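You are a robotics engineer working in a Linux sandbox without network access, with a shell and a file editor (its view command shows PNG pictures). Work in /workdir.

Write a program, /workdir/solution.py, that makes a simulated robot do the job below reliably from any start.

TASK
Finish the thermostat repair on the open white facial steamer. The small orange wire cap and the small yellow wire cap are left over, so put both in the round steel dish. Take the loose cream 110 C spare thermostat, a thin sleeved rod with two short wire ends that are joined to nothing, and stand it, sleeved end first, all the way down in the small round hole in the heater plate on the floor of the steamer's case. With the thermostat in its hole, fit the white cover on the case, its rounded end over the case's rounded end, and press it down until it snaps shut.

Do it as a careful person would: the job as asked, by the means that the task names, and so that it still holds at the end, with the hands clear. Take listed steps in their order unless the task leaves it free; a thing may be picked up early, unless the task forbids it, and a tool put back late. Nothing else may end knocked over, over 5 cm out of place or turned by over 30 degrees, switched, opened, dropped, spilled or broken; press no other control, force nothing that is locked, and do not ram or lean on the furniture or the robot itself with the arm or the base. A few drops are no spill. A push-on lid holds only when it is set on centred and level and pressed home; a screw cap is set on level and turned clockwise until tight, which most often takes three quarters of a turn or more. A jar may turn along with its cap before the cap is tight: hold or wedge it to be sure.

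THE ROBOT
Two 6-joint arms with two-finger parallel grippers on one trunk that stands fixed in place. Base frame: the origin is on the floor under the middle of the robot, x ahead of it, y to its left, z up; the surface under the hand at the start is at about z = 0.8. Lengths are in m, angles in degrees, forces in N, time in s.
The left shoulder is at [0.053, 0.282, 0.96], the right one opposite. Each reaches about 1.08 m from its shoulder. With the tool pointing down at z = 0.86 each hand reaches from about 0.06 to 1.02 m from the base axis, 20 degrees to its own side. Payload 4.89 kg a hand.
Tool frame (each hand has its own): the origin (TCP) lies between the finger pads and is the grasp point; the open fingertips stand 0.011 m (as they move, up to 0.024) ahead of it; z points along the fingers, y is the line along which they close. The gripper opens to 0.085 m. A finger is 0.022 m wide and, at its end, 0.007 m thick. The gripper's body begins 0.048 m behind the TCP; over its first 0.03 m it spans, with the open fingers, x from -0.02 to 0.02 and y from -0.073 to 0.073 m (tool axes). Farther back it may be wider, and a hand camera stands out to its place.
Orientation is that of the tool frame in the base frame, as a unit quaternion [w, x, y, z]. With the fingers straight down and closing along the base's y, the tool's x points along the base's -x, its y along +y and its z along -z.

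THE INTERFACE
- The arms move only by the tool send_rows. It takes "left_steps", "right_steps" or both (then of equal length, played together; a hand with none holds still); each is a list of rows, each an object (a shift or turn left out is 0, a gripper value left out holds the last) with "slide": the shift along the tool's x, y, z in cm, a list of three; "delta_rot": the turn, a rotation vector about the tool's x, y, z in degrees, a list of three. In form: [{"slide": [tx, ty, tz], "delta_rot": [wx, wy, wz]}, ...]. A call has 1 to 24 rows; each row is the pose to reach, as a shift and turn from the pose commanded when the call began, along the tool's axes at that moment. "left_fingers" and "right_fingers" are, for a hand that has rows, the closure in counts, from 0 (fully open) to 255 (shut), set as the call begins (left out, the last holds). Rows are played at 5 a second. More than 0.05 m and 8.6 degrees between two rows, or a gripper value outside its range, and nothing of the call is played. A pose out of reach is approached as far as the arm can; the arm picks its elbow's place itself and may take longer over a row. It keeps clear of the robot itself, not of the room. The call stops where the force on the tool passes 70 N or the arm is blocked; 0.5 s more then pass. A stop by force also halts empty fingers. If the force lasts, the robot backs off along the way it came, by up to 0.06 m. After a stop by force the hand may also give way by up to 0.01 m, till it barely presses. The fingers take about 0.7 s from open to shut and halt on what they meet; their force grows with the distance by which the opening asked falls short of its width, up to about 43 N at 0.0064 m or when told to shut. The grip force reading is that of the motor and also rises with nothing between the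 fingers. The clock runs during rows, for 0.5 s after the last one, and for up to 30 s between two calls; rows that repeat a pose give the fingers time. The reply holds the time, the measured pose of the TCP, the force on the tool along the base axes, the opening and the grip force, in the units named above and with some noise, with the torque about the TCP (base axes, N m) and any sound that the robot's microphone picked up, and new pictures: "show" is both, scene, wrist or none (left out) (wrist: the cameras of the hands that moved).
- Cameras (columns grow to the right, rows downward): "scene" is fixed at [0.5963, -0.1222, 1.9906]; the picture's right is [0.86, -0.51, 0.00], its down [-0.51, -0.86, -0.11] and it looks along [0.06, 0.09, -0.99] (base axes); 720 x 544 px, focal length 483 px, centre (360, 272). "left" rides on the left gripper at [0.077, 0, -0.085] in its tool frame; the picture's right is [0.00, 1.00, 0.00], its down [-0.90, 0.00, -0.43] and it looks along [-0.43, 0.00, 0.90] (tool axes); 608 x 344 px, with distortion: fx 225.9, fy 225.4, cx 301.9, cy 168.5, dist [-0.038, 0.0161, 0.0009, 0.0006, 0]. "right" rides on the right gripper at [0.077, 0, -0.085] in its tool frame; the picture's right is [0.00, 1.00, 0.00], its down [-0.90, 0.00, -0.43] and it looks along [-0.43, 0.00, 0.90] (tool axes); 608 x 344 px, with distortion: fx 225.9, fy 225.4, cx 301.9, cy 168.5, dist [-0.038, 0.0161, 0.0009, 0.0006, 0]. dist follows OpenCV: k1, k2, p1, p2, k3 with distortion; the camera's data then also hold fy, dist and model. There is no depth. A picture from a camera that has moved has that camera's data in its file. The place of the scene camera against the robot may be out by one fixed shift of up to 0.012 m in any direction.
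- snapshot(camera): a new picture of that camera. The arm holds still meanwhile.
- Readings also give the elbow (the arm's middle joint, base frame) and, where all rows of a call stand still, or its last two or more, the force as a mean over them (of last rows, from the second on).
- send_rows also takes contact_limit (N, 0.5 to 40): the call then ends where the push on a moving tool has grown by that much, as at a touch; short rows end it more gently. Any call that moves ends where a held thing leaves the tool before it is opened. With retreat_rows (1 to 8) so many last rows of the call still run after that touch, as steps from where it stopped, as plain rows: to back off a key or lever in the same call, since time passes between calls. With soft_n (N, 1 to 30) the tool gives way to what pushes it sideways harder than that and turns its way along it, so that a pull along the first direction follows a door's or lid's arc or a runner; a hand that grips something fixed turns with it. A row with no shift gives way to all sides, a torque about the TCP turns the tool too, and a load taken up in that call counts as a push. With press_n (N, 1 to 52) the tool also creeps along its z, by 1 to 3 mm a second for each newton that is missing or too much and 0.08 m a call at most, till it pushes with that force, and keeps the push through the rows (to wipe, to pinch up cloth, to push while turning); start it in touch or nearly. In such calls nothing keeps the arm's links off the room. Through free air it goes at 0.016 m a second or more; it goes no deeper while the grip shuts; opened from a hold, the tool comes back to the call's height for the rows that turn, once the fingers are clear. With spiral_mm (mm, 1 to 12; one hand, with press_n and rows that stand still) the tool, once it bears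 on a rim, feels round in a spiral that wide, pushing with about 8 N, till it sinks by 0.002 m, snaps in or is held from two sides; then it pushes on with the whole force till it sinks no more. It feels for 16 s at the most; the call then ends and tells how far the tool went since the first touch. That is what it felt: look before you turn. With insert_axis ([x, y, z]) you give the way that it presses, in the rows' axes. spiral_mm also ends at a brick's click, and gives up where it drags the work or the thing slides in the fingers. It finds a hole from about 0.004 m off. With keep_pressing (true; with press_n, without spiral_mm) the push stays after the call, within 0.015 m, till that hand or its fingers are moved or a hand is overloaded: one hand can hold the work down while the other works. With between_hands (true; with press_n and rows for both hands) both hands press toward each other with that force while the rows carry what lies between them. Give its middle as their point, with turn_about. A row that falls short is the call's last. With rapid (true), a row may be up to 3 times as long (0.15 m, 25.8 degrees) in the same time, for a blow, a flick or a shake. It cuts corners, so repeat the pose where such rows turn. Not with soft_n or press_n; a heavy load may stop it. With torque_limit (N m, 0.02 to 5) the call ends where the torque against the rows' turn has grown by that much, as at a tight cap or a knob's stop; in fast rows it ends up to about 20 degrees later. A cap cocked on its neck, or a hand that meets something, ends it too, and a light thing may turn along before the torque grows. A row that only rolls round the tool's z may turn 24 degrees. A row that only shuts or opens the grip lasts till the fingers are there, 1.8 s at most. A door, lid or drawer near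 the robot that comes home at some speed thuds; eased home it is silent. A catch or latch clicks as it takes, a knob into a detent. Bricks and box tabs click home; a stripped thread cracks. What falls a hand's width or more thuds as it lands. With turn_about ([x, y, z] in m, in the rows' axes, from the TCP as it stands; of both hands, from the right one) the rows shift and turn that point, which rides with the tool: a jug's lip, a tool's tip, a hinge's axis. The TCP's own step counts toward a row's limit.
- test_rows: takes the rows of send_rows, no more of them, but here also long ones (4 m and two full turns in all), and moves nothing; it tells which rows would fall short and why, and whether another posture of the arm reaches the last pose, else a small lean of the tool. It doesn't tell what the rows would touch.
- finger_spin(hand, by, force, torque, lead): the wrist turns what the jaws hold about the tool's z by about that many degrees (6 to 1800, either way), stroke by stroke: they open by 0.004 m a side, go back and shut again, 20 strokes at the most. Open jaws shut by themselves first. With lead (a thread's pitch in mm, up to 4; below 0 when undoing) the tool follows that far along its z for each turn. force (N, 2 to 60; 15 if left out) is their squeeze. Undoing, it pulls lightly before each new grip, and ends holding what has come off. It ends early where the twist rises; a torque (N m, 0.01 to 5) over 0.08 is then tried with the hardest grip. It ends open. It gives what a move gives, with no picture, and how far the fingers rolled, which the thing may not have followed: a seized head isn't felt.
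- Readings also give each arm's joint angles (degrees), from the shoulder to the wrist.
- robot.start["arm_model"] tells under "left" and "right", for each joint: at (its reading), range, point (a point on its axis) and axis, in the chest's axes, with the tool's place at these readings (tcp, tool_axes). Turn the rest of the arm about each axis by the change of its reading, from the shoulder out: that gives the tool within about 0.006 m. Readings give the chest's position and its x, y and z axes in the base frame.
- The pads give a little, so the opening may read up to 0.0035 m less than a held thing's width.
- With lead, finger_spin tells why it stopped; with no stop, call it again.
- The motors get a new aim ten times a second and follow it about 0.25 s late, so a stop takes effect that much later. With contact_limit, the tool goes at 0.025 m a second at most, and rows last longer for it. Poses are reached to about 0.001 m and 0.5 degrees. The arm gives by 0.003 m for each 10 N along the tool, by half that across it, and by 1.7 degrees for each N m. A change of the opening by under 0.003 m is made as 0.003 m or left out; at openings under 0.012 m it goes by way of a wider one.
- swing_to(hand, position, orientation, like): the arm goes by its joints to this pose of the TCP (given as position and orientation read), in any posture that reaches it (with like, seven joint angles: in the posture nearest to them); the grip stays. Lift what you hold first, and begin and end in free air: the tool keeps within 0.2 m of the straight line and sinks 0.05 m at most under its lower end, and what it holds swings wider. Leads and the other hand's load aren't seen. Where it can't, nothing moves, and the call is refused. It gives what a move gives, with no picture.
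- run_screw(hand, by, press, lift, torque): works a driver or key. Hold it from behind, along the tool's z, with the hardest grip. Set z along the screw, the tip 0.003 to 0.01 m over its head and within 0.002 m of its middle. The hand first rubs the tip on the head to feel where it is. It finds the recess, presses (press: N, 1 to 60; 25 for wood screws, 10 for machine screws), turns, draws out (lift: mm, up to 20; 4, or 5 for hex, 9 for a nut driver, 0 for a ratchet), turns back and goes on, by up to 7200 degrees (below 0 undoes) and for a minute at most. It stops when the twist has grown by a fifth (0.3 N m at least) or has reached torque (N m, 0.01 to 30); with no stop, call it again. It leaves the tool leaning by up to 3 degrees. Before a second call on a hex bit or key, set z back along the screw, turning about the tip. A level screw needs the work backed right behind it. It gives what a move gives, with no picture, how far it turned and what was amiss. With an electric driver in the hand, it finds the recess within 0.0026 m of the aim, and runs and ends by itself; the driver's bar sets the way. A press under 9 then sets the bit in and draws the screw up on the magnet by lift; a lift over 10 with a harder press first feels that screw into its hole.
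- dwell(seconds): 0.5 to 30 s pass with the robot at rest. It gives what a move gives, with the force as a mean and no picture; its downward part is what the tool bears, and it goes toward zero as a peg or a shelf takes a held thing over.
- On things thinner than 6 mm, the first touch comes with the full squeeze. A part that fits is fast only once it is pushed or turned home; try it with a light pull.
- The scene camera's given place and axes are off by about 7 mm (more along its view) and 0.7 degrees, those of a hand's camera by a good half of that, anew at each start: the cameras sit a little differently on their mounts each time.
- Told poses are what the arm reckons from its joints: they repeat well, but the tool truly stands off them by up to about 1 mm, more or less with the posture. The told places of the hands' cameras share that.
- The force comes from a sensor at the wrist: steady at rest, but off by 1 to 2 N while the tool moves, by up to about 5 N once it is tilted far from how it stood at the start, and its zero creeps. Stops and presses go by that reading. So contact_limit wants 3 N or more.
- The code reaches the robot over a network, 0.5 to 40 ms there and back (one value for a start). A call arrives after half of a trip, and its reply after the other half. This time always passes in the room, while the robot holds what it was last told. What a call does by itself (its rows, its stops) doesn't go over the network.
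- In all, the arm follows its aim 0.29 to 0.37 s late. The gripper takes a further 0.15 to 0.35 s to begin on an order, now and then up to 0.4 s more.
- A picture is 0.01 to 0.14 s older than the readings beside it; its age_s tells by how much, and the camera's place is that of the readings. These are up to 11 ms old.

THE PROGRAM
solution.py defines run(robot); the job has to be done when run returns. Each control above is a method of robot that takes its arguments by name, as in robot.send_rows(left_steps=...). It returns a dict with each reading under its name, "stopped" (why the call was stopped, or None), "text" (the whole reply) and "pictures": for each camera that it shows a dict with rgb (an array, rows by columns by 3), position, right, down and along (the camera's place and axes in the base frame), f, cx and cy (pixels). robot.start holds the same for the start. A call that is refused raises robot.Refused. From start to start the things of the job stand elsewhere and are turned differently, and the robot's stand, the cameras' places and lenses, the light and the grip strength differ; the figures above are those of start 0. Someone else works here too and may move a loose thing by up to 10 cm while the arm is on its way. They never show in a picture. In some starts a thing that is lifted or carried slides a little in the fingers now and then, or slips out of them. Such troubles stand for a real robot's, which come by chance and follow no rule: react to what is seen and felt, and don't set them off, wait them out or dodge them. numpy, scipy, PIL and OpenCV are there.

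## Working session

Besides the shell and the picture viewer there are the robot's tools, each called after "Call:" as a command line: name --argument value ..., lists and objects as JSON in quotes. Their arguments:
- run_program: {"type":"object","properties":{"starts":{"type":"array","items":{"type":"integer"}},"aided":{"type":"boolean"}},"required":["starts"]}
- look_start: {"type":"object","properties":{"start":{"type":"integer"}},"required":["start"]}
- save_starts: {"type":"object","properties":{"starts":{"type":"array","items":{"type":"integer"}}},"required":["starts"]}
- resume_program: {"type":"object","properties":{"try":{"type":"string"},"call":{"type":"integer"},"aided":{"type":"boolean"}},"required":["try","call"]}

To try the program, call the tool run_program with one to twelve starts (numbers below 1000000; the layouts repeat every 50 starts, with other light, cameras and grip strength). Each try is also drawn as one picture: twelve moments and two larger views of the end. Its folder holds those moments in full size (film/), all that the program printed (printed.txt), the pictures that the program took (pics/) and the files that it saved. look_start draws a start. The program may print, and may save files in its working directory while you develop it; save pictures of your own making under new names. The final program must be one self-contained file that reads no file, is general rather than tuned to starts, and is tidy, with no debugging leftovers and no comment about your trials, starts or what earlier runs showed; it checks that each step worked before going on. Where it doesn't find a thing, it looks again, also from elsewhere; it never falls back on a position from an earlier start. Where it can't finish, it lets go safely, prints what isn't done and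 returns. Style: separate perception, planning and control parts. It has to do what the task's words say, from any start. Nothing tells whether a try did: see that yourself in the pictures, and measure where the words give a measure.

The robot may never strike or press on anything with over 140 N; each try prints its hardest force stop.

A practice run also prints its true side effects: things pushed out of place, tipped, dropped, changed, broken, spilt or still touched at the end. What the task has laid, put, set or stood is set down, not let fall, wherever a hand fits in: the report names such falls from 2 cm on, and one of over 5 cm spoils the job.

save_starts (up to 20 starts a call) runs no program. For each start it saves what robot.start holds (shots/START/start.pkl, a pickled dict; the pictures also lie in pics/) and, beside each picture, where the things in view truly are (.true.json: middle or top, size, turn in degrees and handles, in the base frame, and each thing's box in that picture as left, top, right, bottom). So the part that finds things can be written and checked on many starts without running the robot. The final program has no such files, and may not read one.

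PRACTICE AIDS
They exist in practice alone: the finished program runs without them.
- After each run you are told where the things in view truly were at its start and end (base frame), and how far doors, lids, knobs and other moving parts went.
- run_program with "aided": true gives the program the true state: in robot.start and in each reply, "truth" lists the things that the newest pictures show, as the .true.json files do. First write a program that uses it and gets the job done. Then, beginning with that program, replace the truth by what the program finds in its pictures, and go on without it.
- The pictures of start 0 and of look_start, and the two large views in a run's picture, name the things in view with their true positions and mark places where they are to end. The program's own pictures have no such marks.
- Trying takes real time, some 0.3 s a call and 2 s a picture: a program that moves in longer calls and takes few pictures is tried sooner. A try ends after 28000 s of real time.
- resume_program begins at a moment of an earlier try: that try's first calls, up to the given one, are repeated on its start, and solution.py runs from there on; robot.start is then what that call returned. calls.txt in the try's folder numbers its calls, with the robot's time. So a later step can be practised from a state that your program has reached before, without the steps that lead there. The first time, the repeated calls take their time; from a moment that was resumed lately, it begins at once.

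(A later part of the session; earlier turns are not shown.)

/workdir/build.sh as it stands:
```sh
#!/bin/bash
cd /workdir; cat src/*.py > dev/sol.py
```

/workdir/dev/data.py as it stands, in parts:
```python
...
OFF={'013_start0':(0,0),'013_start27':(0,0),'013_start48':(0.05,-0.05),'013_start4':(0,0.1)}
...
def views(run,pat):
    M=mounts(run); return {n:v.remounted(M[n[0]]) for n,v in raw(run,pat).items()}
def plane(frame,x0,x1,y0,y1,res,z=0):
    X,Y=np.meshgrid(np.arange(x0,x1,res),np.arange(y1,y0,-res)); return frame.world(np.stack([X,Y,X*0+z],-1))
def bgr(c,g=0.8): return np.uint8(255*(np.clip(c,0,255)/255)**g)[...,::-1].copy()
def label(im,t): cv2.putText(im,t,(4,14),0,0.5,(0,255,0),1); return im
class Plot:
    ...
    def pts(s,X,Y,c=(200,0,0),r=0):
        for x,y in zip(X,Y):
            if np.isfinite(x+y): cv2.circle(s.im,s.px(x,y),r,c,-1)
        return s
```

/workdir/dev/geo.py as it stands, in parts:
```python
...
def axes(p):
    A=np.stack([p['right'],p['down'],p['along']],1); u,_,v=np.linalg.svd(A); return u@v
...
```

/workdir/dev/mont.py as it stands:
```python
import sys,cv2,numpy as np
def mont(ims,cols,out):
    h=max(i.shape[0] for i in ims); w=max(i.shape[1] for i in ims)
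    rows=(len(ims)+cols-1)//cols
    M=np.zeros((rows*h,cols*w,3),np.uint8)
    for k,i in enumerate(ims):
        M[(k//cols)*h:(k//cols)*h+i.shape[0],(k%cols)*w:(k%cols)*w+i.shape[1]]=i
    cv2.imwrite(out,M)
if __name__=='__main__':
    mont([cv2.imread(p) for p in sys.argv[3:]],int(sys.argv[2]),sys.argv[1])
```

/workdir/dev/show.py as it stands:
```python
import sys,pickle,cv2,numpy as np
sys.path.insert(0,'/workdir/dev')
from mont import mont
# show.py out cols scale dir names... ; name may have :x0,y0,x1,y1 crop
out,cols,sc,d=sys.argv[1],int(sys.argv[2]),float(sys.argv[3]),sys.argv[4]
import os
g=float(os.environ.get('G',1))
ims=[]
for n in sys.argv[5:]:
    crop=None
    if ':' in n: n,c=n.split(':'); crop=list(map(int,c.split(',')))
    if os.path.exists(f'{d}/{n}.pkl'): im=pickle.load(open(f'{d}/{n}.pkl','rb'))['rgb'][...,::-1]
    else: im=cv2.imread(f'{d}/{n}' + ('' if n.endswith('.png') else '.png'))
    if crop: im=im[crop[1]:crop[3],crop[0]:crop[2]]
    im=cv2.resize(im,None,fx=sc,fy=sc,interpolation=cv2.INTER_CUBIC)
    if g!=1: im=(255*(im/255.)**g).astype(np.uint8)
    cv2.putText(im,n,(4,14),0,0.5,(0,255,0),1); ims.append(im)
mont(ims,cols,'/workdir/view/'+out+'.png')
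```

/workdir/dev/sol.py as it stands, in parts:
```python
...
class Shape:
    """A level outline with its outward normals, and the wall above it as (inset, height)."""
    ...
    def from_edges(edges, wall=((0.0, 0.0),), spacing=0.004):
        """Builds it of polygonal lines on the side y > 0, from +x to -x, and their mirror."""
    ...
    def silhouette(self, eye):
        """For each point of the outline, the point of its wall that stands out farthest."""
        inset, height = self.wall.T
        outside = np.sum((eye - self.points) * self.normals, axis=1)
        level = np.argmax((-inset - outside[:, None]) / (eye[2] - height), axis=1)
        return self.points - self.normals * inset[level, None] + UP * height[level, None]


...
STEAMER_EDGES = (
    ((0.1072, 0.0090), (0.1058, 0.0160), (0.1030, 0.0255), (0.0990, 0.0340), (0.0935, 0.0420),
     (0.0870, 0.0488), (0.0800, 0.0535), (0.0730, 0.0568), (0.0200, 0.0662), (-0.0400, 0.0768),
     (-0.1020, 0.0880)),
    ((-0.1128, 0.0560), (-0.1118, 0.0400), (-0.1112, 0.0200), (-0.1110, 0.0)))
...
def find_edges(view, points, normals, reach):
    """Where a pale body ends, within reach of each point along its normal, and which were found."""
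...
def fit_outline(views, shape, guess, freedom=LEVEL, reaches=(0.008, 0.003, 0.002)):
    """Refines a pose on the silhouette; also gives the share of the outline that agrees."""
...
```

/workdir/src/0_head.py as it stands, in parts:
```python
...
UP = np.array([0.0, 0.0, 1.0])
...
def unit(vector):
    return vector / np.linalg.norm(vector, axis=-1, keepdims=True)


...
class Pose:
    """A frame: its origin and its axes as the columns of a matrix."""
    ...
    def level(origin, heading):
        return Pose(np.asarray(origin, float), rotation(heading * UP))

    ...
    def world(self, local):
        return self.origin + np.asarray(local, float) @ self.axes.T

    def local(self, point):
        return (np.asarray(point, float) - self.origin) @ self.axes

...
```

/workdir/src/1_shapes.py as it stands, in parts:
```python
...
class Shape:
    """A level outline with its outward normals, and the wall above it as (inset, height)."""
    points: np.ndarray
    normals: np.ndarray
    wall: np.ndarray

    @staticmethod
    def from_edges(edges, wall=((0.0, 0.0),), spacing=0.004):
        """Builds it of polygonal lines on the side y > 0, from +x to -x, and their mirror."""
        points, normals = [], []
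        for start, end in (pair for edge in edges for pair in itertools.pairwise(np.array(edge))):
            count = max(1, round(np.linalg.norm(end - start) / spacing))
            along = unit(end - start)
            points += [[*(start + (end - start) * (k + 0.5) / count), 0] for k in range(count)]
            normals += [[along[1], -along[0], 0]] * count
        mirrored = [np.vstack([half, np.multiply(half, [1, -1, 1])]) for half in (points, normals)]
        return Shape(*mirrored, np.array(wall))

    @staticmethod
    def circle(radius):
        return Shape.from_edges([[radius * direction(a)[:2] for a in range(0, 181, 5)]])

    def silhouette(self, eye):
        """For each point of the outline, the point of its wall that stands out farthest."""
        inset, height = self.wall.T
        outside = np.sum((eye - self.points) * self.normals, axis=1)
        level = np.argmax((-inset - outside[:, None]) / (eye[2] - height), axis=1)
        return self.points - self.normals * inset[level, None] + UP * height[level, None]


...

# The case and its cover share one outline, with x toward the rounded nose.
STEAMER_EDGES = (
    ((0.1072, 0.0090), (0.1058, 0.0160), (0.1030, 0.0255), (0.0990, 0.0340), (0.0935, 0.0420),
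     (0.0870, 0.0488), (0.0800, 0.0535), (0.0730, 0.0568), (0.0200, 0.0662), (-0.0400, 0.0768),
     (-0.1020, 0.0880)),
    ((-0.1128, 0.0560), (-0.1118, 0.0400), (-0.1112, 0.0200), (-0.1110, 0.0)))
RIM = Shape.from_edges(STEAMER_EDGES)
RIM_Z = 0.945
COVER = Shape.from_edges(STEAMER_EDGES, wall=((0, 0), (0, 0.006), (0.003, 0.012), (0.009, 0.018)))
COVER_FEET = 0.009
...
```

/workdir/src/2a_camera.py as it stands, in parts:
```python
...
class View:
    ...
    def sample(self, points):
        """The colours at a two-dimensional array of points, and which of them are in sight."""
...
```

View /workdir/view/a.png

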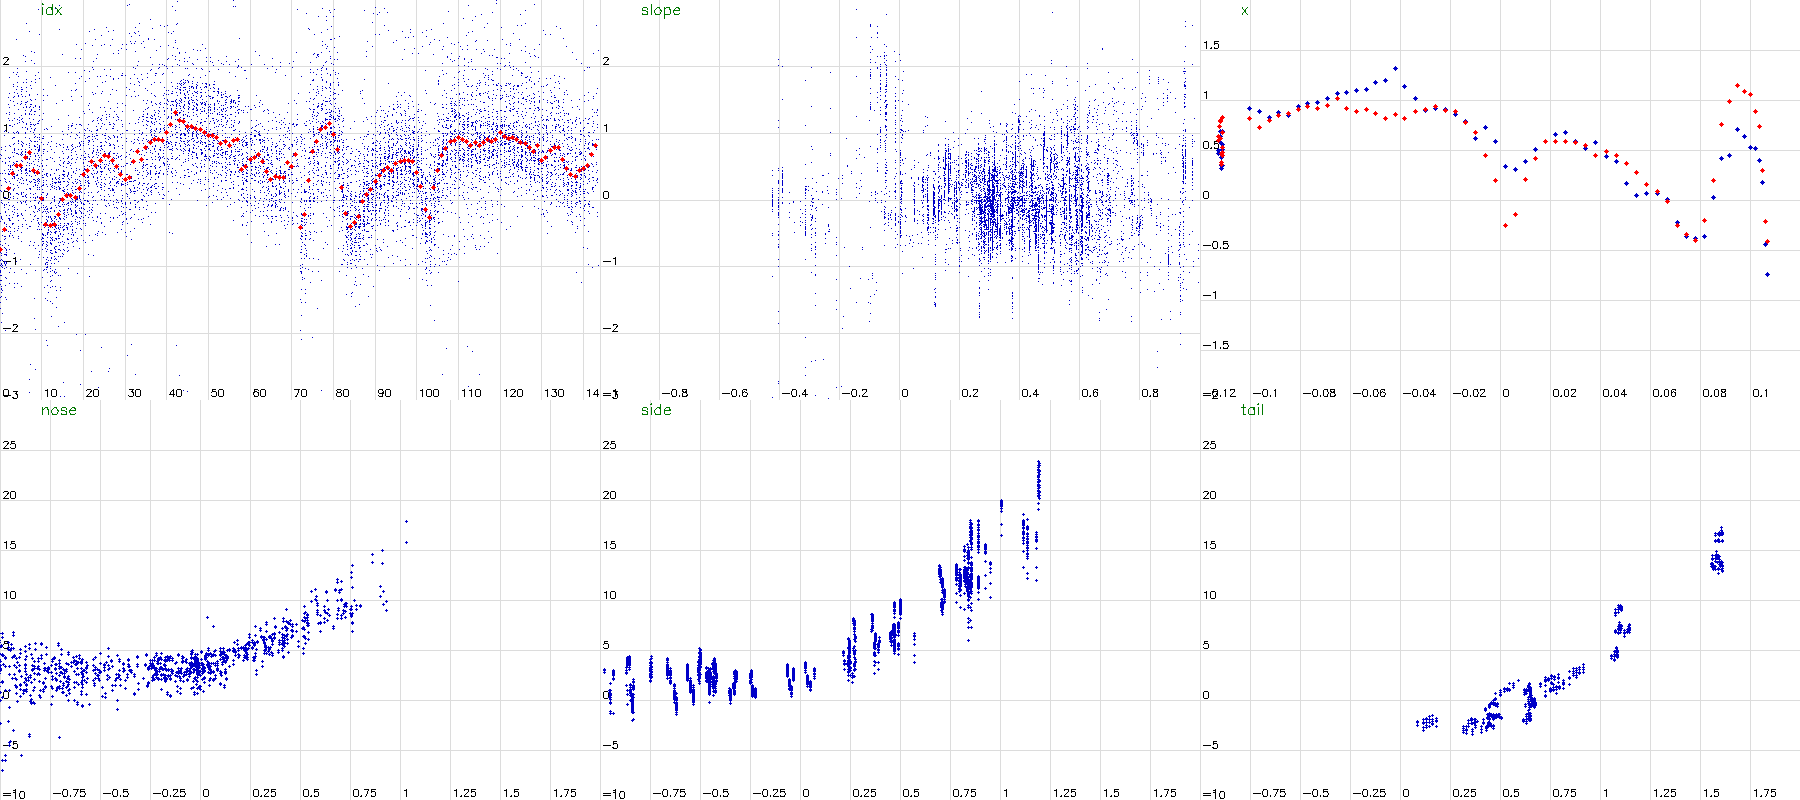

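```bash
cd /workdir; cat > /tmp/a.py <<'E'
import sys; sys.path.insert(0,'/workdir/dev')
from data import *
def refine(edges,wall,sets,reach):
    # sets: list of (views,pose); returns per-point residuals
    sh=Shape.from_edges(edges,wall); D=[]
    for V,g in sets:
        f,q=fit_outline(V,sh,g); 
        for v in V:
            eye=f.local(v.camera.origin); P=f.world(sh.silhouette(eye)); N=sh.normals@f.axes.T
            e,seen,found=find_edges(v,P,N,reach); s=np.sum((sh.points-eye)*sh.normals,1)/eye[2]
            D+=[(i,np.dot(e[i]-P[i],N[i]),s[i]) for i in np.flatnonzero(found)]
        print('   ',f.origin-g.origin,round(f.heading,2),round(q,2))
    return sh,np.array(D)
def update(edges,sh,D,m):
    n=len(sh.points)//2; D=D[m]; med=np.array([np.median(D[D[:,0]%n==i,1]) if (D[:,0]%n==i).any() else 0 for i in range(n)])
    P=sh.points[:n,:2]; out=[]
    for e in edges:
        o=[]
        for v in np.array(e):
            w=np.exp(-0.5*(np.linalg.norm(P-v,axis=1)/(0.004 if v[0]>0.07 else 0.01))**2); w/=w.sum()
            o.append(tuple(np.round(v+(w@med)*unit(w@sh.normals[:n,:2]),4).tolist()))
        out.append(o)
    out[-1][-1]=(out[-1][-1][0],0.0)
    return out,med
E=[list(e) for e in STEAMER_EDGES]
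sets=[(list(views(r,h+'[rh]?').values()),Pose.level(np.r_[OFF[r],0]+[0.645,-0.0066,0.945],90)) for r in OFF for h in 'lr']
for it in range(2):
    sh,D=refine(E,((0,0),),sets,0.003); E,med=update(E,sh,D,D[:,2]>0.05); print(E,med.std())
PL=[Plot(0,len(sh.points),-3,3,10,1,'rim').pts(D[:,0]+np.random.rand(len(D))*.6,D[:,1]*1e3)]
C=[[(x+0.001+(0.001 if x>0.07 else 0),y+(0.001 if y>0.02 else 0)) for x,y in e] for e in E]
W=((0,0),(0,0.008),(0.002,0.013),(0.007,0.018),(0.018,0.024))
sets=[(list(views(r,'rk?').values()),Pose.level(np.r_[OFF[r],0]+[0.8518,-0.4265,0.809],98)) for r in OFF]
for it in range(3):
    sh,D=refine(C,W,sets,0.006); C,med=update(C,sh,D,D[:,2]<0.7); print(C,med.std())
PL+=[Plot(0,len(sh.points),-5,5,10,1,'cover').pts(D[:,0]+np.random.rand(len(D))*.6,D[:,1]*1e3),Plot(-.12,.12,0,.16,.02,.02).pts(*sh.points[:,:2].T,r=1).pts(*Shape.from_edges(E).points[:,:2].T,(0,0,255),1)]
X=sh.points[D[:,0].astype(int),0]
for t,m in zip(('nose','side','tail'),[X>0.075,(X<0.075)&(X>-0.103),X<-0.103]): PL.append(Plot(-1,2,-6,6,.25,1,t).pts(D[m,2],D[m,1]*1e3,r=1))
mont([p.im for p in PL],3,'/workdir/view/a.png')
E
cp /tmp/a.py dev/shape_fit.py; python3 /tmp/a.py
```

```text
    [-0.0002  0.     -0.    ] 90.09 0.82
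    [-0.0001  0.0001 -0.    ] 90.07 0.83
    [ 0.0002  0.0005 -0.    ] 90.0 0.74
    [ 0.0008 -0.0003  0.    ] 90.02 0.85
    [-0.0001 -0.0017  0.    ] 89.97 0.76
    [-0.0005 -0.0002 -0.    ] 89.9 0.87
    [-0.0002  0.0005 -0.    ] 89.99 0.78
    [ 0.0008 -0.0001 -0.    ] 90.0 0.82
[[(0.1068, 0.0089), (0.1057, 0.016), (0.1036, 0.0257), (0.0997, 0.0344), (0.0941, 0.0425), (0.0872, 0.049), (0.0799, 0.0533), (0.0729, 0.0565), (0.0201, 0.0666), (-0.0398, 0.0777), (-0.1019, 0.0888)], [(-0.1134, 0.056), (-0.1124, 0.04), (-0.1117, 0.02), (-0.1116, 0.0)]] 0.00038897616650841515
    [-0.0001  0.0001 -0.    ] 89.97 0.87
    [-0.0001  0.0002 -0.    ] 89.99 0.87
    [ 0.0002  0.0006 -0.    ] 89.94 0.79
    [ 0.0008 -0.0002  0.    ] 89.93 0.87
    [-0.0001 -0.0016  0.    ] 89.91 0.88
    [-0.0005 -0.0001 -0.    ] 89.96 0.87
    [-0.0001  0.0005 -0.    ] 89.92 0.81
    [0.0009 0.0001 0.    ] 90.02 0.86
[[(0.1066, 0.0089), (0.1056, 0.016), (0.1037, 0.0257), (0.0997, 0.0344), (0.0942, 0.0426), (0.0872, 0.049), (0.0798, 0.0531), (0.0729, 0.0565), (0.0201, 0.0666), (-0.0398, 0.0778), (-0.1019, 0.0888)], [(-0.1135, 0.056), (-0.1125, 0.04), (-0.1117, 0.02), (-0.1117, 0.0)]] 0.00017744958056248328
    [-0.0007  0.0044  0.    ] 98.04 0.72
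    [0.0001 0.0035 0.    ] 98.0 0.7
    [-0.0014  0.0035  0.    ] 98.08 0.62
    [0.0014 0.0033 0.    ] 98.07 0.76
[[(0.1045, 0.0083), (0.1035, 0.0153), (0.1016, 0.0255), (0.0982, 0.0334), (0.0936, 0.0413), (0.0877, 0.0479), (0.0808, 0.0521), (0.0743, 0.0558), (0.021, 0.0673), (-0.0389, 0.0783), (-0.101, 0.0891)], [(-0.1118, 0.057), (-0.1109, 0.041), (-0.1103, 0.02), (-0.1104, 0.0)]] 0.0012637412677936547
    [-0.0007  0.0039 -0.    ] 98.06 0.98
    [-0.      0.0035  0.    ] 98.08 0.93
    [-0.0016  0.0046 -0.    ] 98.11 0.89
    [0.0012 0.0032 0.    ] 98.13 0.99
[[(0.1045, 0.0083), (0.1034, 0.0153), (0.1014, 0.0255), (0.0981, 0.0333), (0.0935, 0.0412), (0.0877, 0.0479), (0.0808, 0.0521), (0.0743, 0.0559), (0.021, 0.0674), (-0.0389, 0.0783), (-0.101, 0.089)], [(-0.1119, 0.057), (-0.1111, 0.041), (-0.1106, 0.02), (-0.1107, 0.0)]] 0.00028964290856983656
    [-0.0007  0.0041 -0.    ] 98.05 0.99
    [-0.      0.0037  0.    ] 98.07 0.94
    [-0.0016  0.0048 -0.    ] 98.09 0.91
    [0.0012 0.0034 0.    ] 98.11 0.99
[[(0.1043, 0.0083), (0.1033, 0.0153), (0.1012, 0.0255), (0.098, 0.0333), (0.0933, 0.0411), (0.0876, 0.0478), (0.0807, 0.052), (0.0743, 0.0559), (0.021, 0.0674), (-0.0389, 0.0782), (-0.101, 0.089)], [(-0.1121, 0.057), (-0.1113, 0.041), (-0.1108, 0.02), (-0.1108, 0.0)]] 0.000260702839425714
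```

View /workdir/view/a.png

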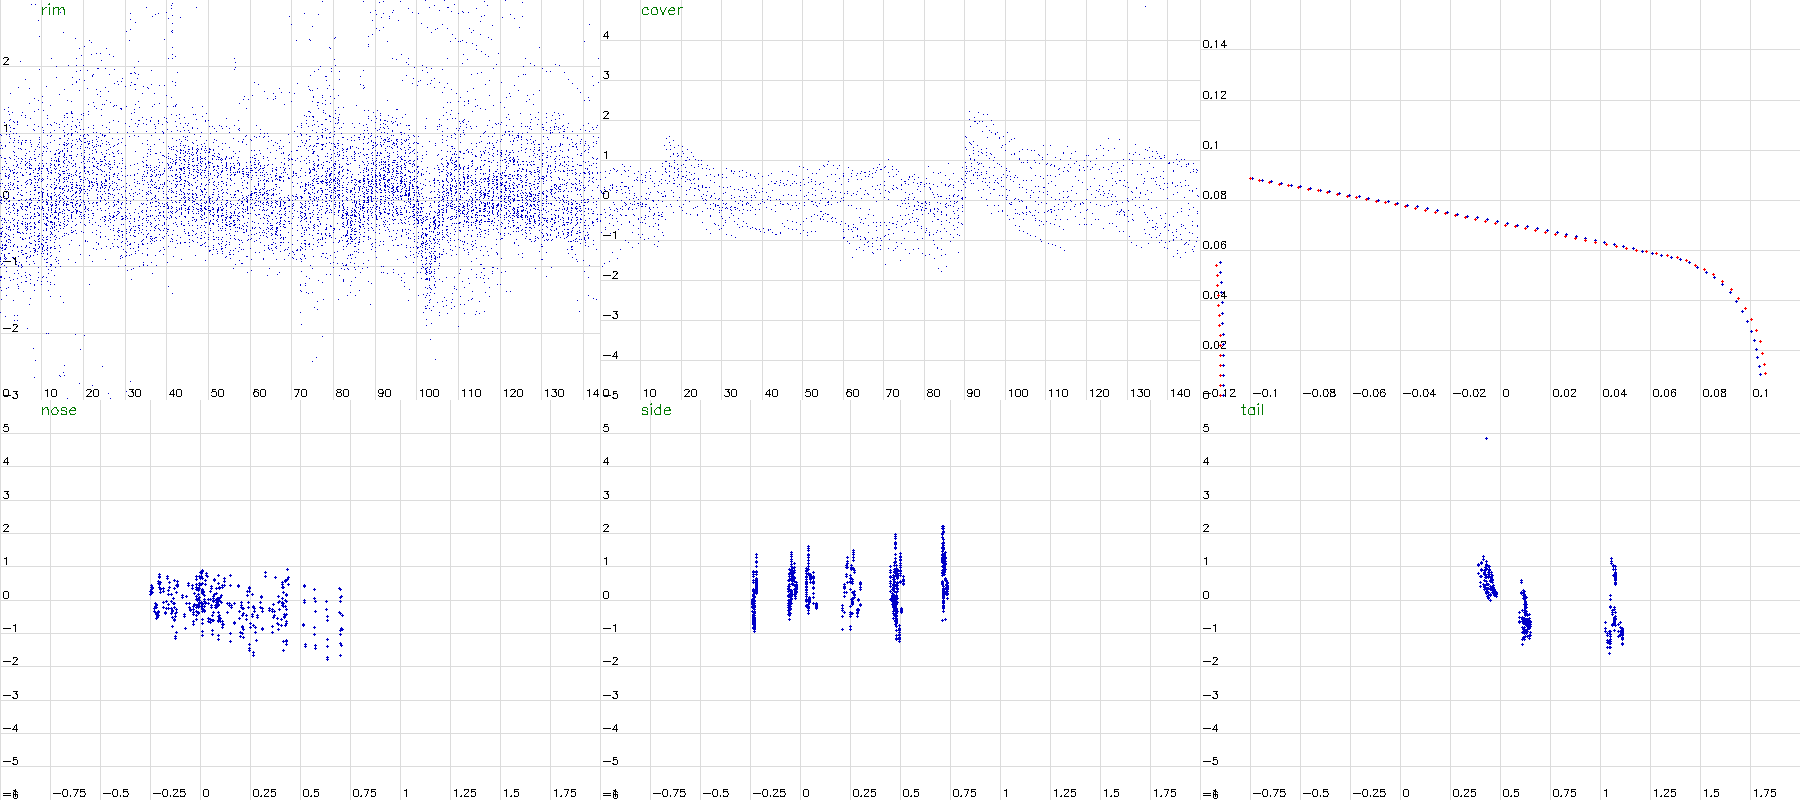

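```bash
cd /workdir; python3 - <<'E'
s=open('src/1_shapes.py').read()
s=s.replace("and the wall above it as (inset, height).","and the wall above it as (scale, height).").replace("wall=((0.0, 0.0),)","wall=((1.0, 0.0),)")
a=s.index("        inset, height = self.wall.T"); b=s.index("BENCH_Z")
s=s[:a]+'''        scale, height = self.wall.T
        levels = self.points[:, None] * scale[:, None] + UP * height[:, None]
        outward = np.sum((levels - eye) * self.normals[:, None], axis=2) / (eye[2] - height)
        return levels[np.arange(len(levels)), np.argmax(outward, axis=1)]


'''+s[b:]
a=s.index("STEAMER_EDGES = "); b=s.index("RIM = ")
s=s[:a]+'''STEAMER_EDGES = (
    ((0.1066, 0.0089), (0.1056, 0.0160), (0.1037, 0.0257), (0.0997, 0.0344), (0.0942, 0.0426),
     (0.0872, 0.0490), (0.0798, 0.0533), (0.0729, 0.0567), (0.0201, 0.0668), (-0.1019, 0.0889)),
    ((-0.1135, 0.0560), (-0.1125, 0.0400), (-0.1117, 0.0200), (-0.1117, 0.0)))
'''+s[b:]
s=s.replace("wall=((0, 0), (0, 0.006), (0.003, 0.012), (0.009, 0.018))","wall=((1, 0), (1, 0.005), (0.97, 0.013), (0.9, 0.018), (0.75, 0.023))")
open('src/1_shapes.py','w').write(s)
E
./build.sh; cat > /tmp/a.py <<'E'
import sys; sys.path.insert(0,'/workdir/dev')
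from data import *
H=np.array([0,0.004,0.008,0.012,0.016,0.02,0.024]); S=np.array([1,1,0.99,0.97,0.93,0.86,0.75]); 
sets=[([v for n,v in views(r,'r[kro]?').items() if n[1]=='k' or np.linalg.norm(v.camera.origin[:2]-OFF[r]-[0.852,-0.428])<0.42],Pose.level(np.r_[OFF[r],0]+[0.8515,-0.425,0.809],98)) for r in OFF]
for it in range(3):
    sh=Shape.from_edges(STEAMER_EDGES,np.c_[S,H]); obs=[]
    for si,(V,g) in enumerate(sets):
        f,q=fit_outline(V,sh,g); print(f.origin-g.origin,f.heading,q,len(V))
        for v in V:
            eye=f.local(v.camera.origin); P=f.world(sh.silhouette(eye)); N=sh.normals@f.axes.T
            e,seen,found=find_edges(v,P,N,0.006); e=f.local(e)
            obs.append((si,eye,e,found))
    def res(x):
        sh2=Shape(sh.points,sh.normals,np.c_[x[:7],H]); R=[];SL=[];I=[]
        for si,eye,e,found in obs:
            p=sh2.silhouette(eye)+[x[7+2*si],x[8+2*si],0]
            pl=unit(np.cross(np.cross(UP,sh.normals),e-eye)); pl*=np.sign(np.sum(pl*sh.normals,1))[:,None]
            R.append(np.sum((e-p)*pl,1)[found]); SL.append((np.sum((sh.points-eye)*sh.normals,1)/eye[2])[found]); I.append(np.flatnonzero(found))
        return np.concatenate(R),np.concatenate(SL),np.concatenate(I)
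    x=least_squares(lambda x:np.r_[res(x)[0]*1e3,(x[:7]-S)*10],np.r_[S,np.zeros(8)],loss='cauchy',f_scale=0.6).x; S=x[:7]; print(x)
R,SL,I=res(x); X=sh.points[I,0]
PL=[Plot(0,len(sh.points),-5,5,10,1,'cover').pts(I+np.random.rand(len(I))*.6,R*1e3)]
for t,m in zip(('nose','side','tail'),[X>0.075,(X<0.075)&(X>-0.103),X<-0.103]): PL.append(Plot(-1,2,-6,6,.25,1,t).pts(SL[m],R[m]*1e3,r=1))
mont([p.im for p in PL],2,'/workdir/view/a.png')
E
python3 /tmp/a.py
```

```text
[-0.0002  0.003   0.    ] 98.02631478918856 0.8021978021978022 8
[0.0008 0.0022 0.    ] 98.01341251682221 0.7913279132791328 8
[-0.0011  0.0032  0.    ] 98.03947873220372 0.7809187279151943 7
[0.0026 0.0016 0.    ] 98.07798132416602 0.6823361823361823 7
[ 1.0085  1.      0.9923  0.97    0.9492  0.86    0.75   -0.0005  0.0002 -0.0002  0.     -0.0009  0.0001 -0.0003  0.    ]
[-0.0003  0.0028 -0.    ] 98.01437674549665 0.8046767537826685 8
[0.0008 0.0022 0.    ] 98.06113546961899 0.8008130081300813 8
[-0.001   0.0026 -0.    ] 97.9889489148431 0.7504424778761062 7
[0.002  0.0019 0.    ] 98.04401546115595 0.8034188034188035 7
[ 1.009   1.      0.9922  0.97    0.9494  0.86    0.75   -0.0002 -0.     -0.0002  0.     -0.0005  0.     -0.0006 -0.0005]
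[-0.0003  0.0027 -0.    ] 98.0107294136972 0.8019257221458047 8
[0.0008 0.0022 0.    ] 98.06258017701498 0.8021680216802168 8
[-0.001   0.0026 -0.    ] 97.98080800037843 0.75 7
[0.002  0.0019 0.    ] 98.03328240705905 0.7991452991452992 7
[ 1.0091  1.      0.9942  0.97    0.9511  0.86    0.75   -0.      0.0001  0.      0.0001 -0.0018  0.     -0.0005 -0.0004]
```

View /workdir/view/a.png

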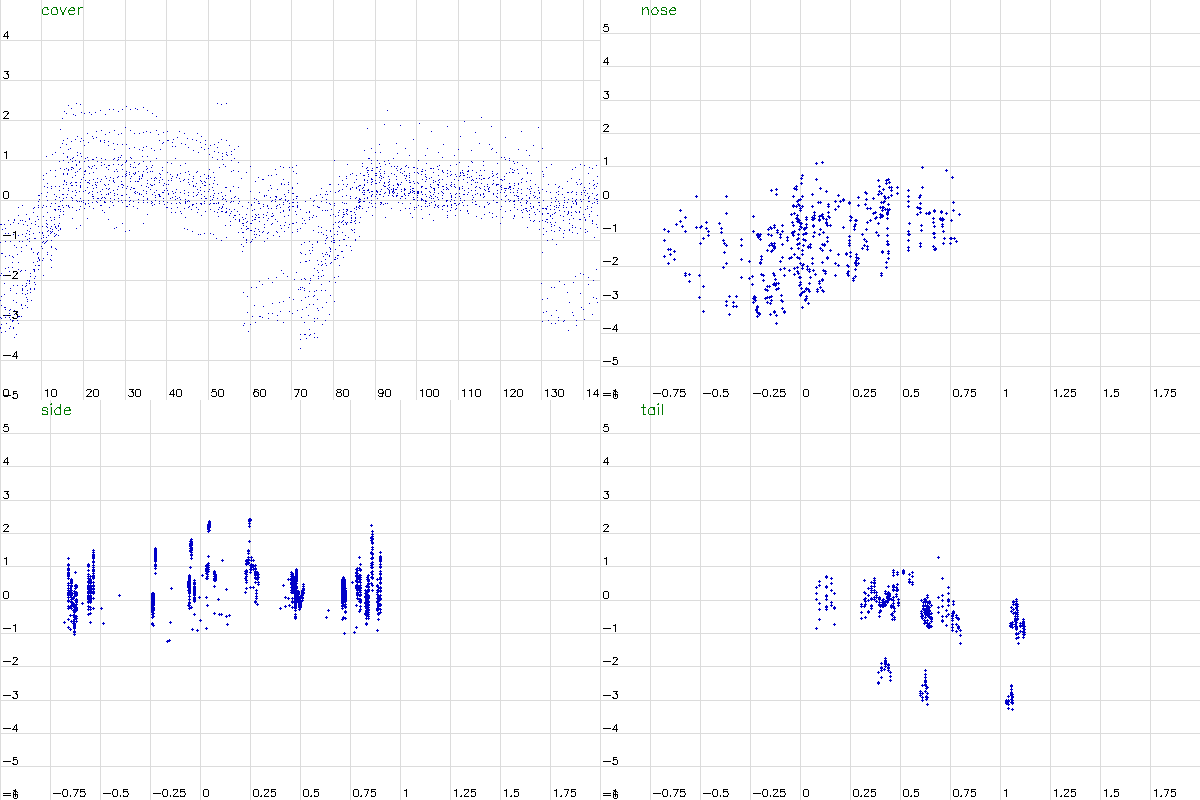

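```bash
cd /workdir; cat > /tmp/a.py <<'E'
import sys; sys.path.insert(0,'/workdir/dev')
from data import *
src=open('/workdir/dev/shape_fit.py').read(); exec(src[src.index('def update'):src.index('E=[list')])
H=np.array([0,0.008,0.012,0.016,0.02]); S=np.array([1,0.985,0.967,0.942,0.88]); 
C=[[(0.1053, 0.0083), (0.1043, 0.0153), (0.1022, 0.0255), (0.099, 0.0333), (0.0943, 0.0411), (0.0886, 0.0478), (0.0817, 0.052), (0.0743, 0.0563), (0.021, 0.0674), (-0.101, 0.0895)], [(-0.1135, 0.057), (-0.1125, 0.041), (-0.1118, 0.02), (-0.1118, 0.0)]]
sets=[([v for n,v in views(r,'r[kro]?').items() if n[1]=='k' or np.linalg.norm(v.camera.origin[:2]-OFF[r]-[0.852,-0.428])<0.42],Pose.level(np.r_[OFF[r],0]+[0.8515,-0.425,0.809],98)) for r in OFF]
for it in range(4):
    sh=Shape.from_edges(C,np.c_[S,H]); obs=[]
    for si,(V,g) in enumerate(sets):
        f,q=fit_outline(V,sh,g); 
        if it==3: print(f.origin-g.origin,f.heading,q,len(V),[ (lambda r:(r[0].origin-f.origin)[:2]*1e3)(fit_outline([v],sh,g)) for v in V[:4]])
        for v in V:
            eye=f.local(v.camera.origin); P=f.world(sh.silhouette(eye)); N=sh.normals@f.axes.T
            e,seen,found=find_edges(v,P,N,0.006); e=f.local(e)
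            obs.append((si,eye,e,found))
    def res(x):
        sh2=Shape(sh.points,sh.normals,np.c_[np.r_[1,x[:4]],H]); R=[];SL=[];I=[]
        for si,eye,e,found in obs:
            p=sh2.silhouette(eye)
            pl=unit(np.cross(np.cross(UP,sh.normals),e-eye)); pl*=np.sign(np.sum(pl*sh.normals,1))[:,None]
            R.append(np.sum((e-p)*pl,1)[found]-x[4+si]); SL.append((np.sum((sh.points-eye)*sh.normals,1)/eye[2])[found]); I.append(np.flatnonzero(found))
        return np.concatenate(R),np.concatenate(SL),np.concatenate(I)
    x=least_squares(lambda x:np.r_[res(x)[0]*1e3,(x[:4]-S[1:])*10],np.r_[S[1:],np.zeros(4)],loss='cauchy',f_scale=0.6).x; S=np.r_[1,x[:4]]; print(x)
    R,SL,I=res(x); C,med=update(C,sh,np.c_[I,R+x[4:].mean(),SL],SL<2)
print(C)
X=sh.points[I,0]
PL=[Plot(0,len(sh.points),-5,5,10,1,'cover').pts(I+np.random.rand(len(I))*.6,R*1e3)]
for t,m in zip(('nose','side','tail'),[X>0.075,(X<0.075)&(X>-0.103),X<-0.103]): PL.append(Plot(-1,2,-6,6,.25,1,t).pts(SL[m],R[m]*1e3,r=1))
mont([p.im for p in PL],2,'/workdir/view/a.png')
E
python3 /tmp/a.py
```

```text
[ 0.9899  0.9656  0.941   0.88    0.0002  0.0002 -0.0002  0.0008]
[ 0.9913  0.9656  0.9416  0.88   -0.     -0.0001 -0.0003  0.0006]
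[ 0.9923  0.9656  0.9424  0.88   -0.     -0.0001 -0.0003  0.0006]
[-0.0002  0.0023 -0.    ] 97.96412643051045 0.9986684420772304 8 [array([ 0.0728, -0.1318]), array([0.0968, 0.1996]), array([-0.2394,  0.2842]), array([ 0.1759, -0.9219])]
[0.0008 0.0019 0.    ] 98.0189981427872 0.9882044560943644 8 [array([0.3087, 0.2437]), array([-0.2411,  0.0178]), array([-0.5268,  0.1409]), array([-0.1868, -1.4027])]
[-0.001   0.0026 -0.    ] 97.9722831360141 0.9948542024013722 7 [array([ 0.3003, -0.1793]), array([-0.0014,  0.3187]), array([-0.4231,  0.54  ]), array([ 0.2082, -0.6996])]
[0.0019 0.0016 0.    ] 98.03726288669529 0.9486823855755895 7 [array([-0.0916,  0.1258]), array([0.0273, 0.3584]), array([-0.4496,  0.0308]), array([-0.2102, -1.2729])]
[ 0.9932  0.9656  0.9433  0.88   -0.     -0.0001 -0.0003  0.0006]
[[(0.1051, 0.0083), (0.1042, 0.0153), (0.1022, 0.0256), (0.099, 0.0334), (0.0942, 0.0412), (0.0887, 0.0477), (0.0818, 0.0521), (0.0744, 0.0566), (0.0211, 0.0678), (-0.101, 0.0893)], [(-0.1131, 0.057), (-0.1122, 0.041), (-0.1116, 0.02), (-0.1118, 0.0)]]
```

View /workdir/view/a.png

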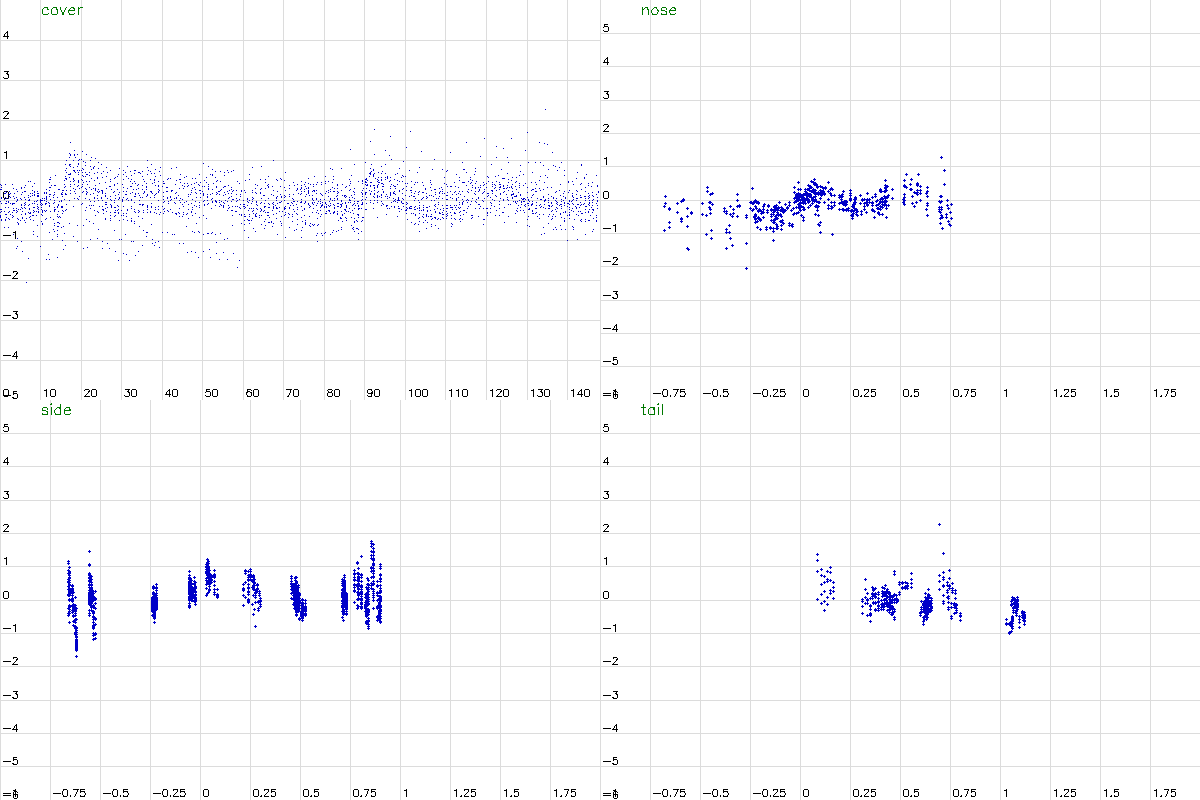

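```bash
cd /workdir; python3 - <<'E'
s=open('src/1_shapes.py').read()
a=s.index("# The case and its cover share"); b=s.index("DISH = ")
s=s[:a]+'''# The frames of the case and the cover have x toward the rounded nose.  The case's is in the
# plane of its rim, the cover's in that of its lower edge.
RIM = Shape.from_edges((
    ((0.1066, 0.0089), (0.1056, 0.0160), (0.1037, 0.0257), (0.0997, 0.0344), (0.0942, 0.0426),
     (0.0872, 0.0490), (0.0798, 0.0533), (0.0729, 0.0567), (0.0201, 0.0668), (-0.1019, 0.0889)),
    ((-0.1135, 0.0560), (-0.1125, 0.0400), (-0.1117, 0.0200), (-0.1117, 0.0))))
RIM_Z = 0.945
COVER = Shape.from_edges((
    ((0.1051, 0.0083), (0.1042, 0.0153), (0.1022, 0.0256), (0.0990, 0.0334), (0.0942, 0.0412),
     (0.0887, 0.0477), (0.0818, 0.0521), (0.0720, 0.0574), (0.0211, 0.0678), (-0.1010, 0.0893)),
    ((-0.1131, 0.0570), (-0.1122, 0.0410), (-0.1116, 0.0200), (-0.1117, 0.0))),
    wall=((1.0, 0.0), (0.993, 0.008), (0.943, 0.016), (0.85, 0.020)))
COVER_FEET = 0.009

'''+s[b:]
open('src/1_shapes.py','w').write(s)
E
./build.sh; cat > /tmp/a.py <<'E'
import sys; sys.path.insert(0,'/workdir/dev')
from data import *
ims=[]
for run in OFF:
    o=np.r_[OFF[run],0]; V=views(run,'[lr]??')
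    def sh(n,c,z,r,res):
        F=Pose.level(o+[*c,z],0); col=V[n].sample(plane(F,-r,r,-r,r,res))[0]; ims.append(label(bgr(col,1),n)); return col
    for n in ('lo2','lc0','lc1'): sh(n,(0.875,0.27),0.81,0.068,0.0005)
    sh('ro0',(0.5,-0.5),0.81,0.068,0.0005)
    for n in ('ro1','rt1'): sh(n,(0.401,-0.15),0.8035,0.0408,0.0003)
    F=Pose.level(o+[0.673,0.010,0.851],0); g=plane(F,-0.0204,0.0204,-0.0204,0.0204,0.00015)
    S=[v.sample(g) for n,v in V.items() if n[0]=='l' and n[1] in 'rh']
    ims.append(bgr(np.median([c for c,s in S],0),0.6))
    def hsv(n,p): 
        c=V[n].sample(np.array([[o+p]]))[0]; return np.r_[c.ravel().astype(int),cv2.cvtColor(c/255,cv2.COLOR_RGB2HSV).ravel()[:2].round(2)]
    for n in ('lo2','lc1'): print(run,n,'or',hsv(n,[0.894,0.316,0.81]),'ye',hsv(n,[0.902,0.277,0.81]),'mat',hsv(n,[0.87,0.34,0.805]))
    print('     th',hsv('ro1',[0.39,-0.15,0.8035]),hsv('rt1',[0.39,-0.15,0.8035]),'tab',hsv('rt1',[0.39,-0.17,0.8]))
mont(ims,7,'/workdir/view/a.png')
E
python3 /tmp/a.py
```

```text
013_start0 lo2 or [230.   135.    59.    26.81   0.74] ye [235.   193.    59.    45.61   0.75] mat [244.   116.   157.   341.06   0.52]
013_start0 lc1 or [214.   126.    49.    27.99   0.77] ye [203.   165.    43.    45.81   0.78] mat [245.   114.   154.   341.65   0.53]
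     th [245.   236.   203.    46.89   0.17] [236.   224.   187.    44.94   0.21] tab [54.   52.   50.   28.88  0.08]
013_start27 lo2 or [222.   149.    73.    30.4    0.67] ye [226.   206.    71.    52.22   0.68] mat [228.   119.   167.   333.48   0.48]
013_start27 lc1 or [198.   127.    52.    30.82   0.73] ye [188.   170.    48.    52.53   0.74] mat [220.   113.   157.   335.76   0.48]
     th [250.   254.   236.    72.41   0.07] [235.   242.   213.    75.91   0.12] tab [ 57.    62.    63.   198.91   0.09]
013_start48 lo2 or [205.   109.    38.    25.64   0.81] ye [234.   178.    56.    41.24   0.76] mat [248.   109.   139.   347.35   0.56]
013_start48 lc1 or [186.    99.    31.    26.21   0.83] ye [165.   120.    22.    41.38   0.87] mat [223.    92.   120.   346.99   0.59]
     th [255.   255.   233.    60.     0.08] [255.   255.   212.    60.     0.17] tab [74.   69.   58.   41.63  0.21]
013_start4 lo2 or [211.   126.    50.    28.15   0.76] ye [214.   177.    52.    46.4    0.75] mat [224.   106.   145.   340.4    0.53]
013_start4 lc1 or [194.   115.    45.    28.35   0.76] ye [190.   155.    41.    46.06   0.78] mat [220.   102.   143.   339.19   0.53]
     th [213.   201.   172.    42.65   0.19] [224.   210.   175.    42.87   0.22] tab [51.   48.   46.   24.94  0.09]
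```

View /workdir/view/a.png

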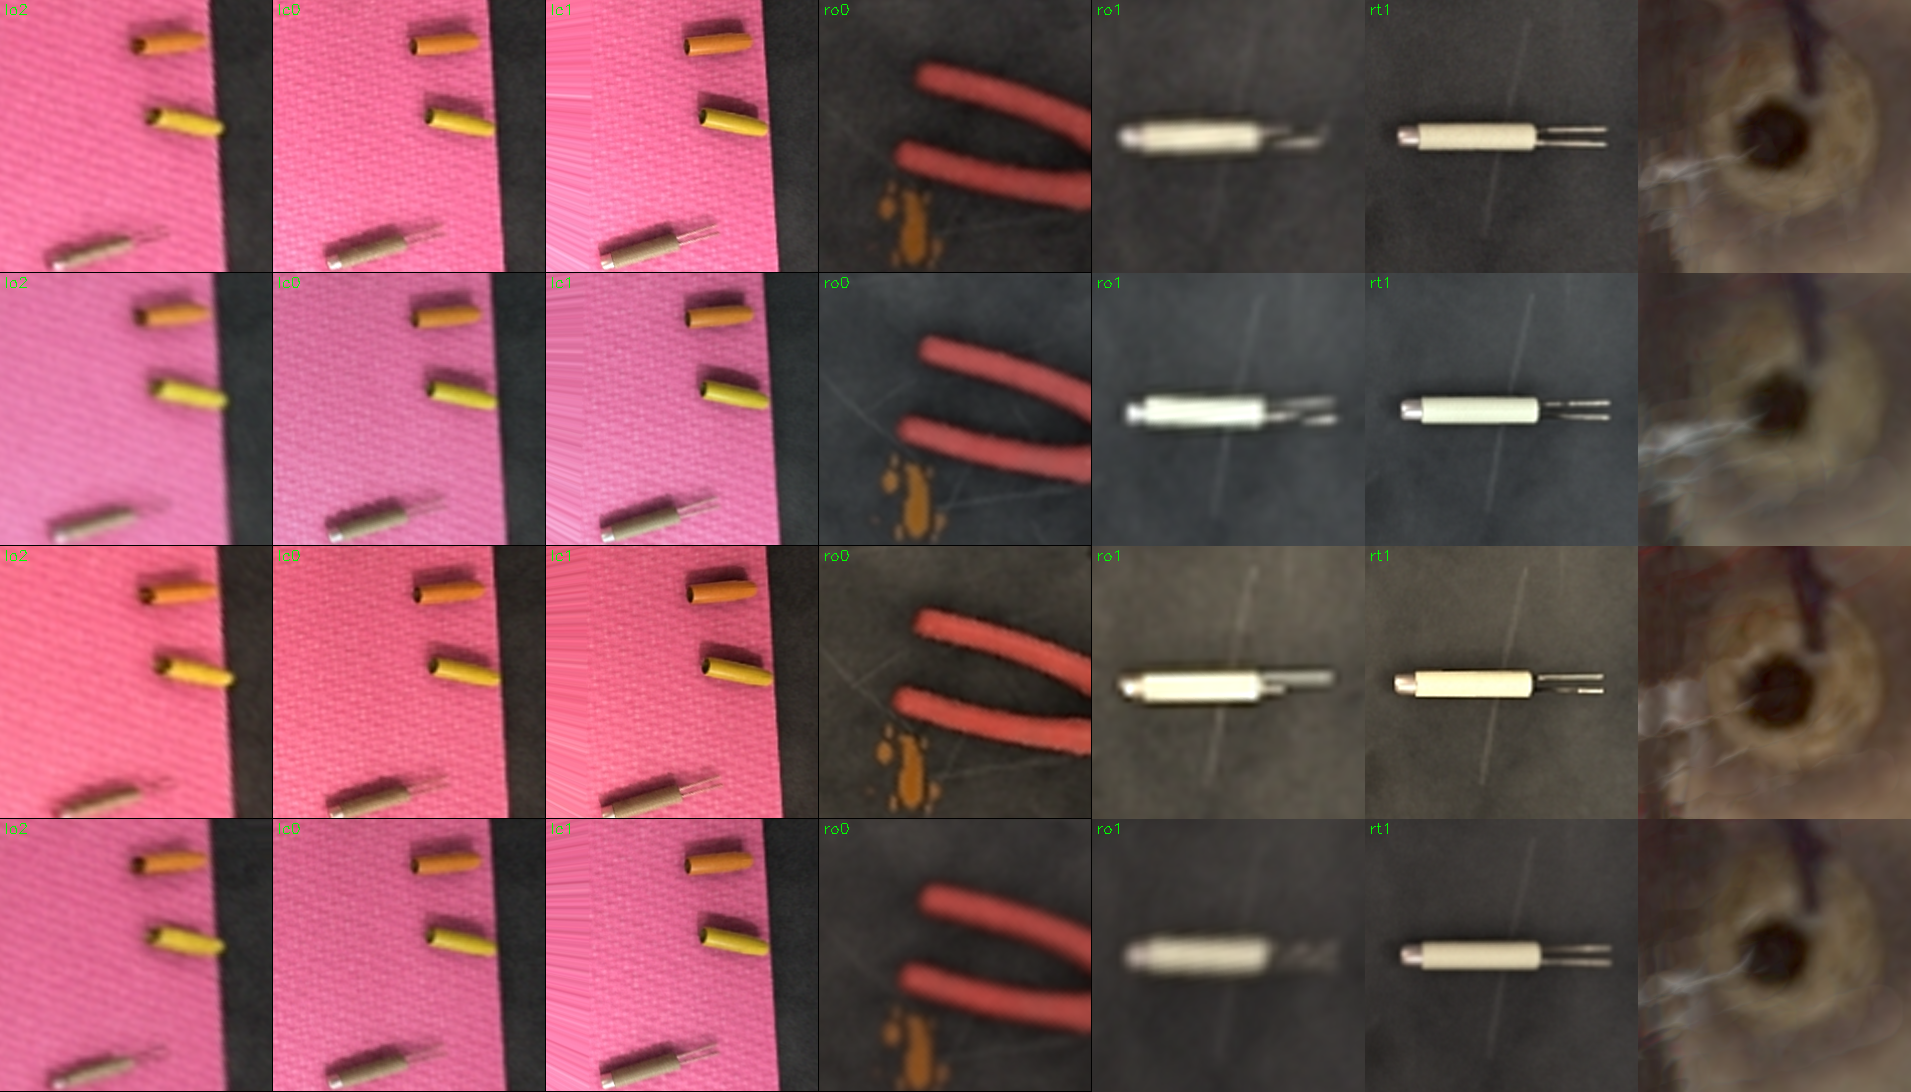

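```bash
cd /workdir
G=0.9 python3 dev/show.py a 3 1 runs/010_start0 a2 a2r a5 a5r a6 a7 a8 b1 b4
```

```text
(no output)
```

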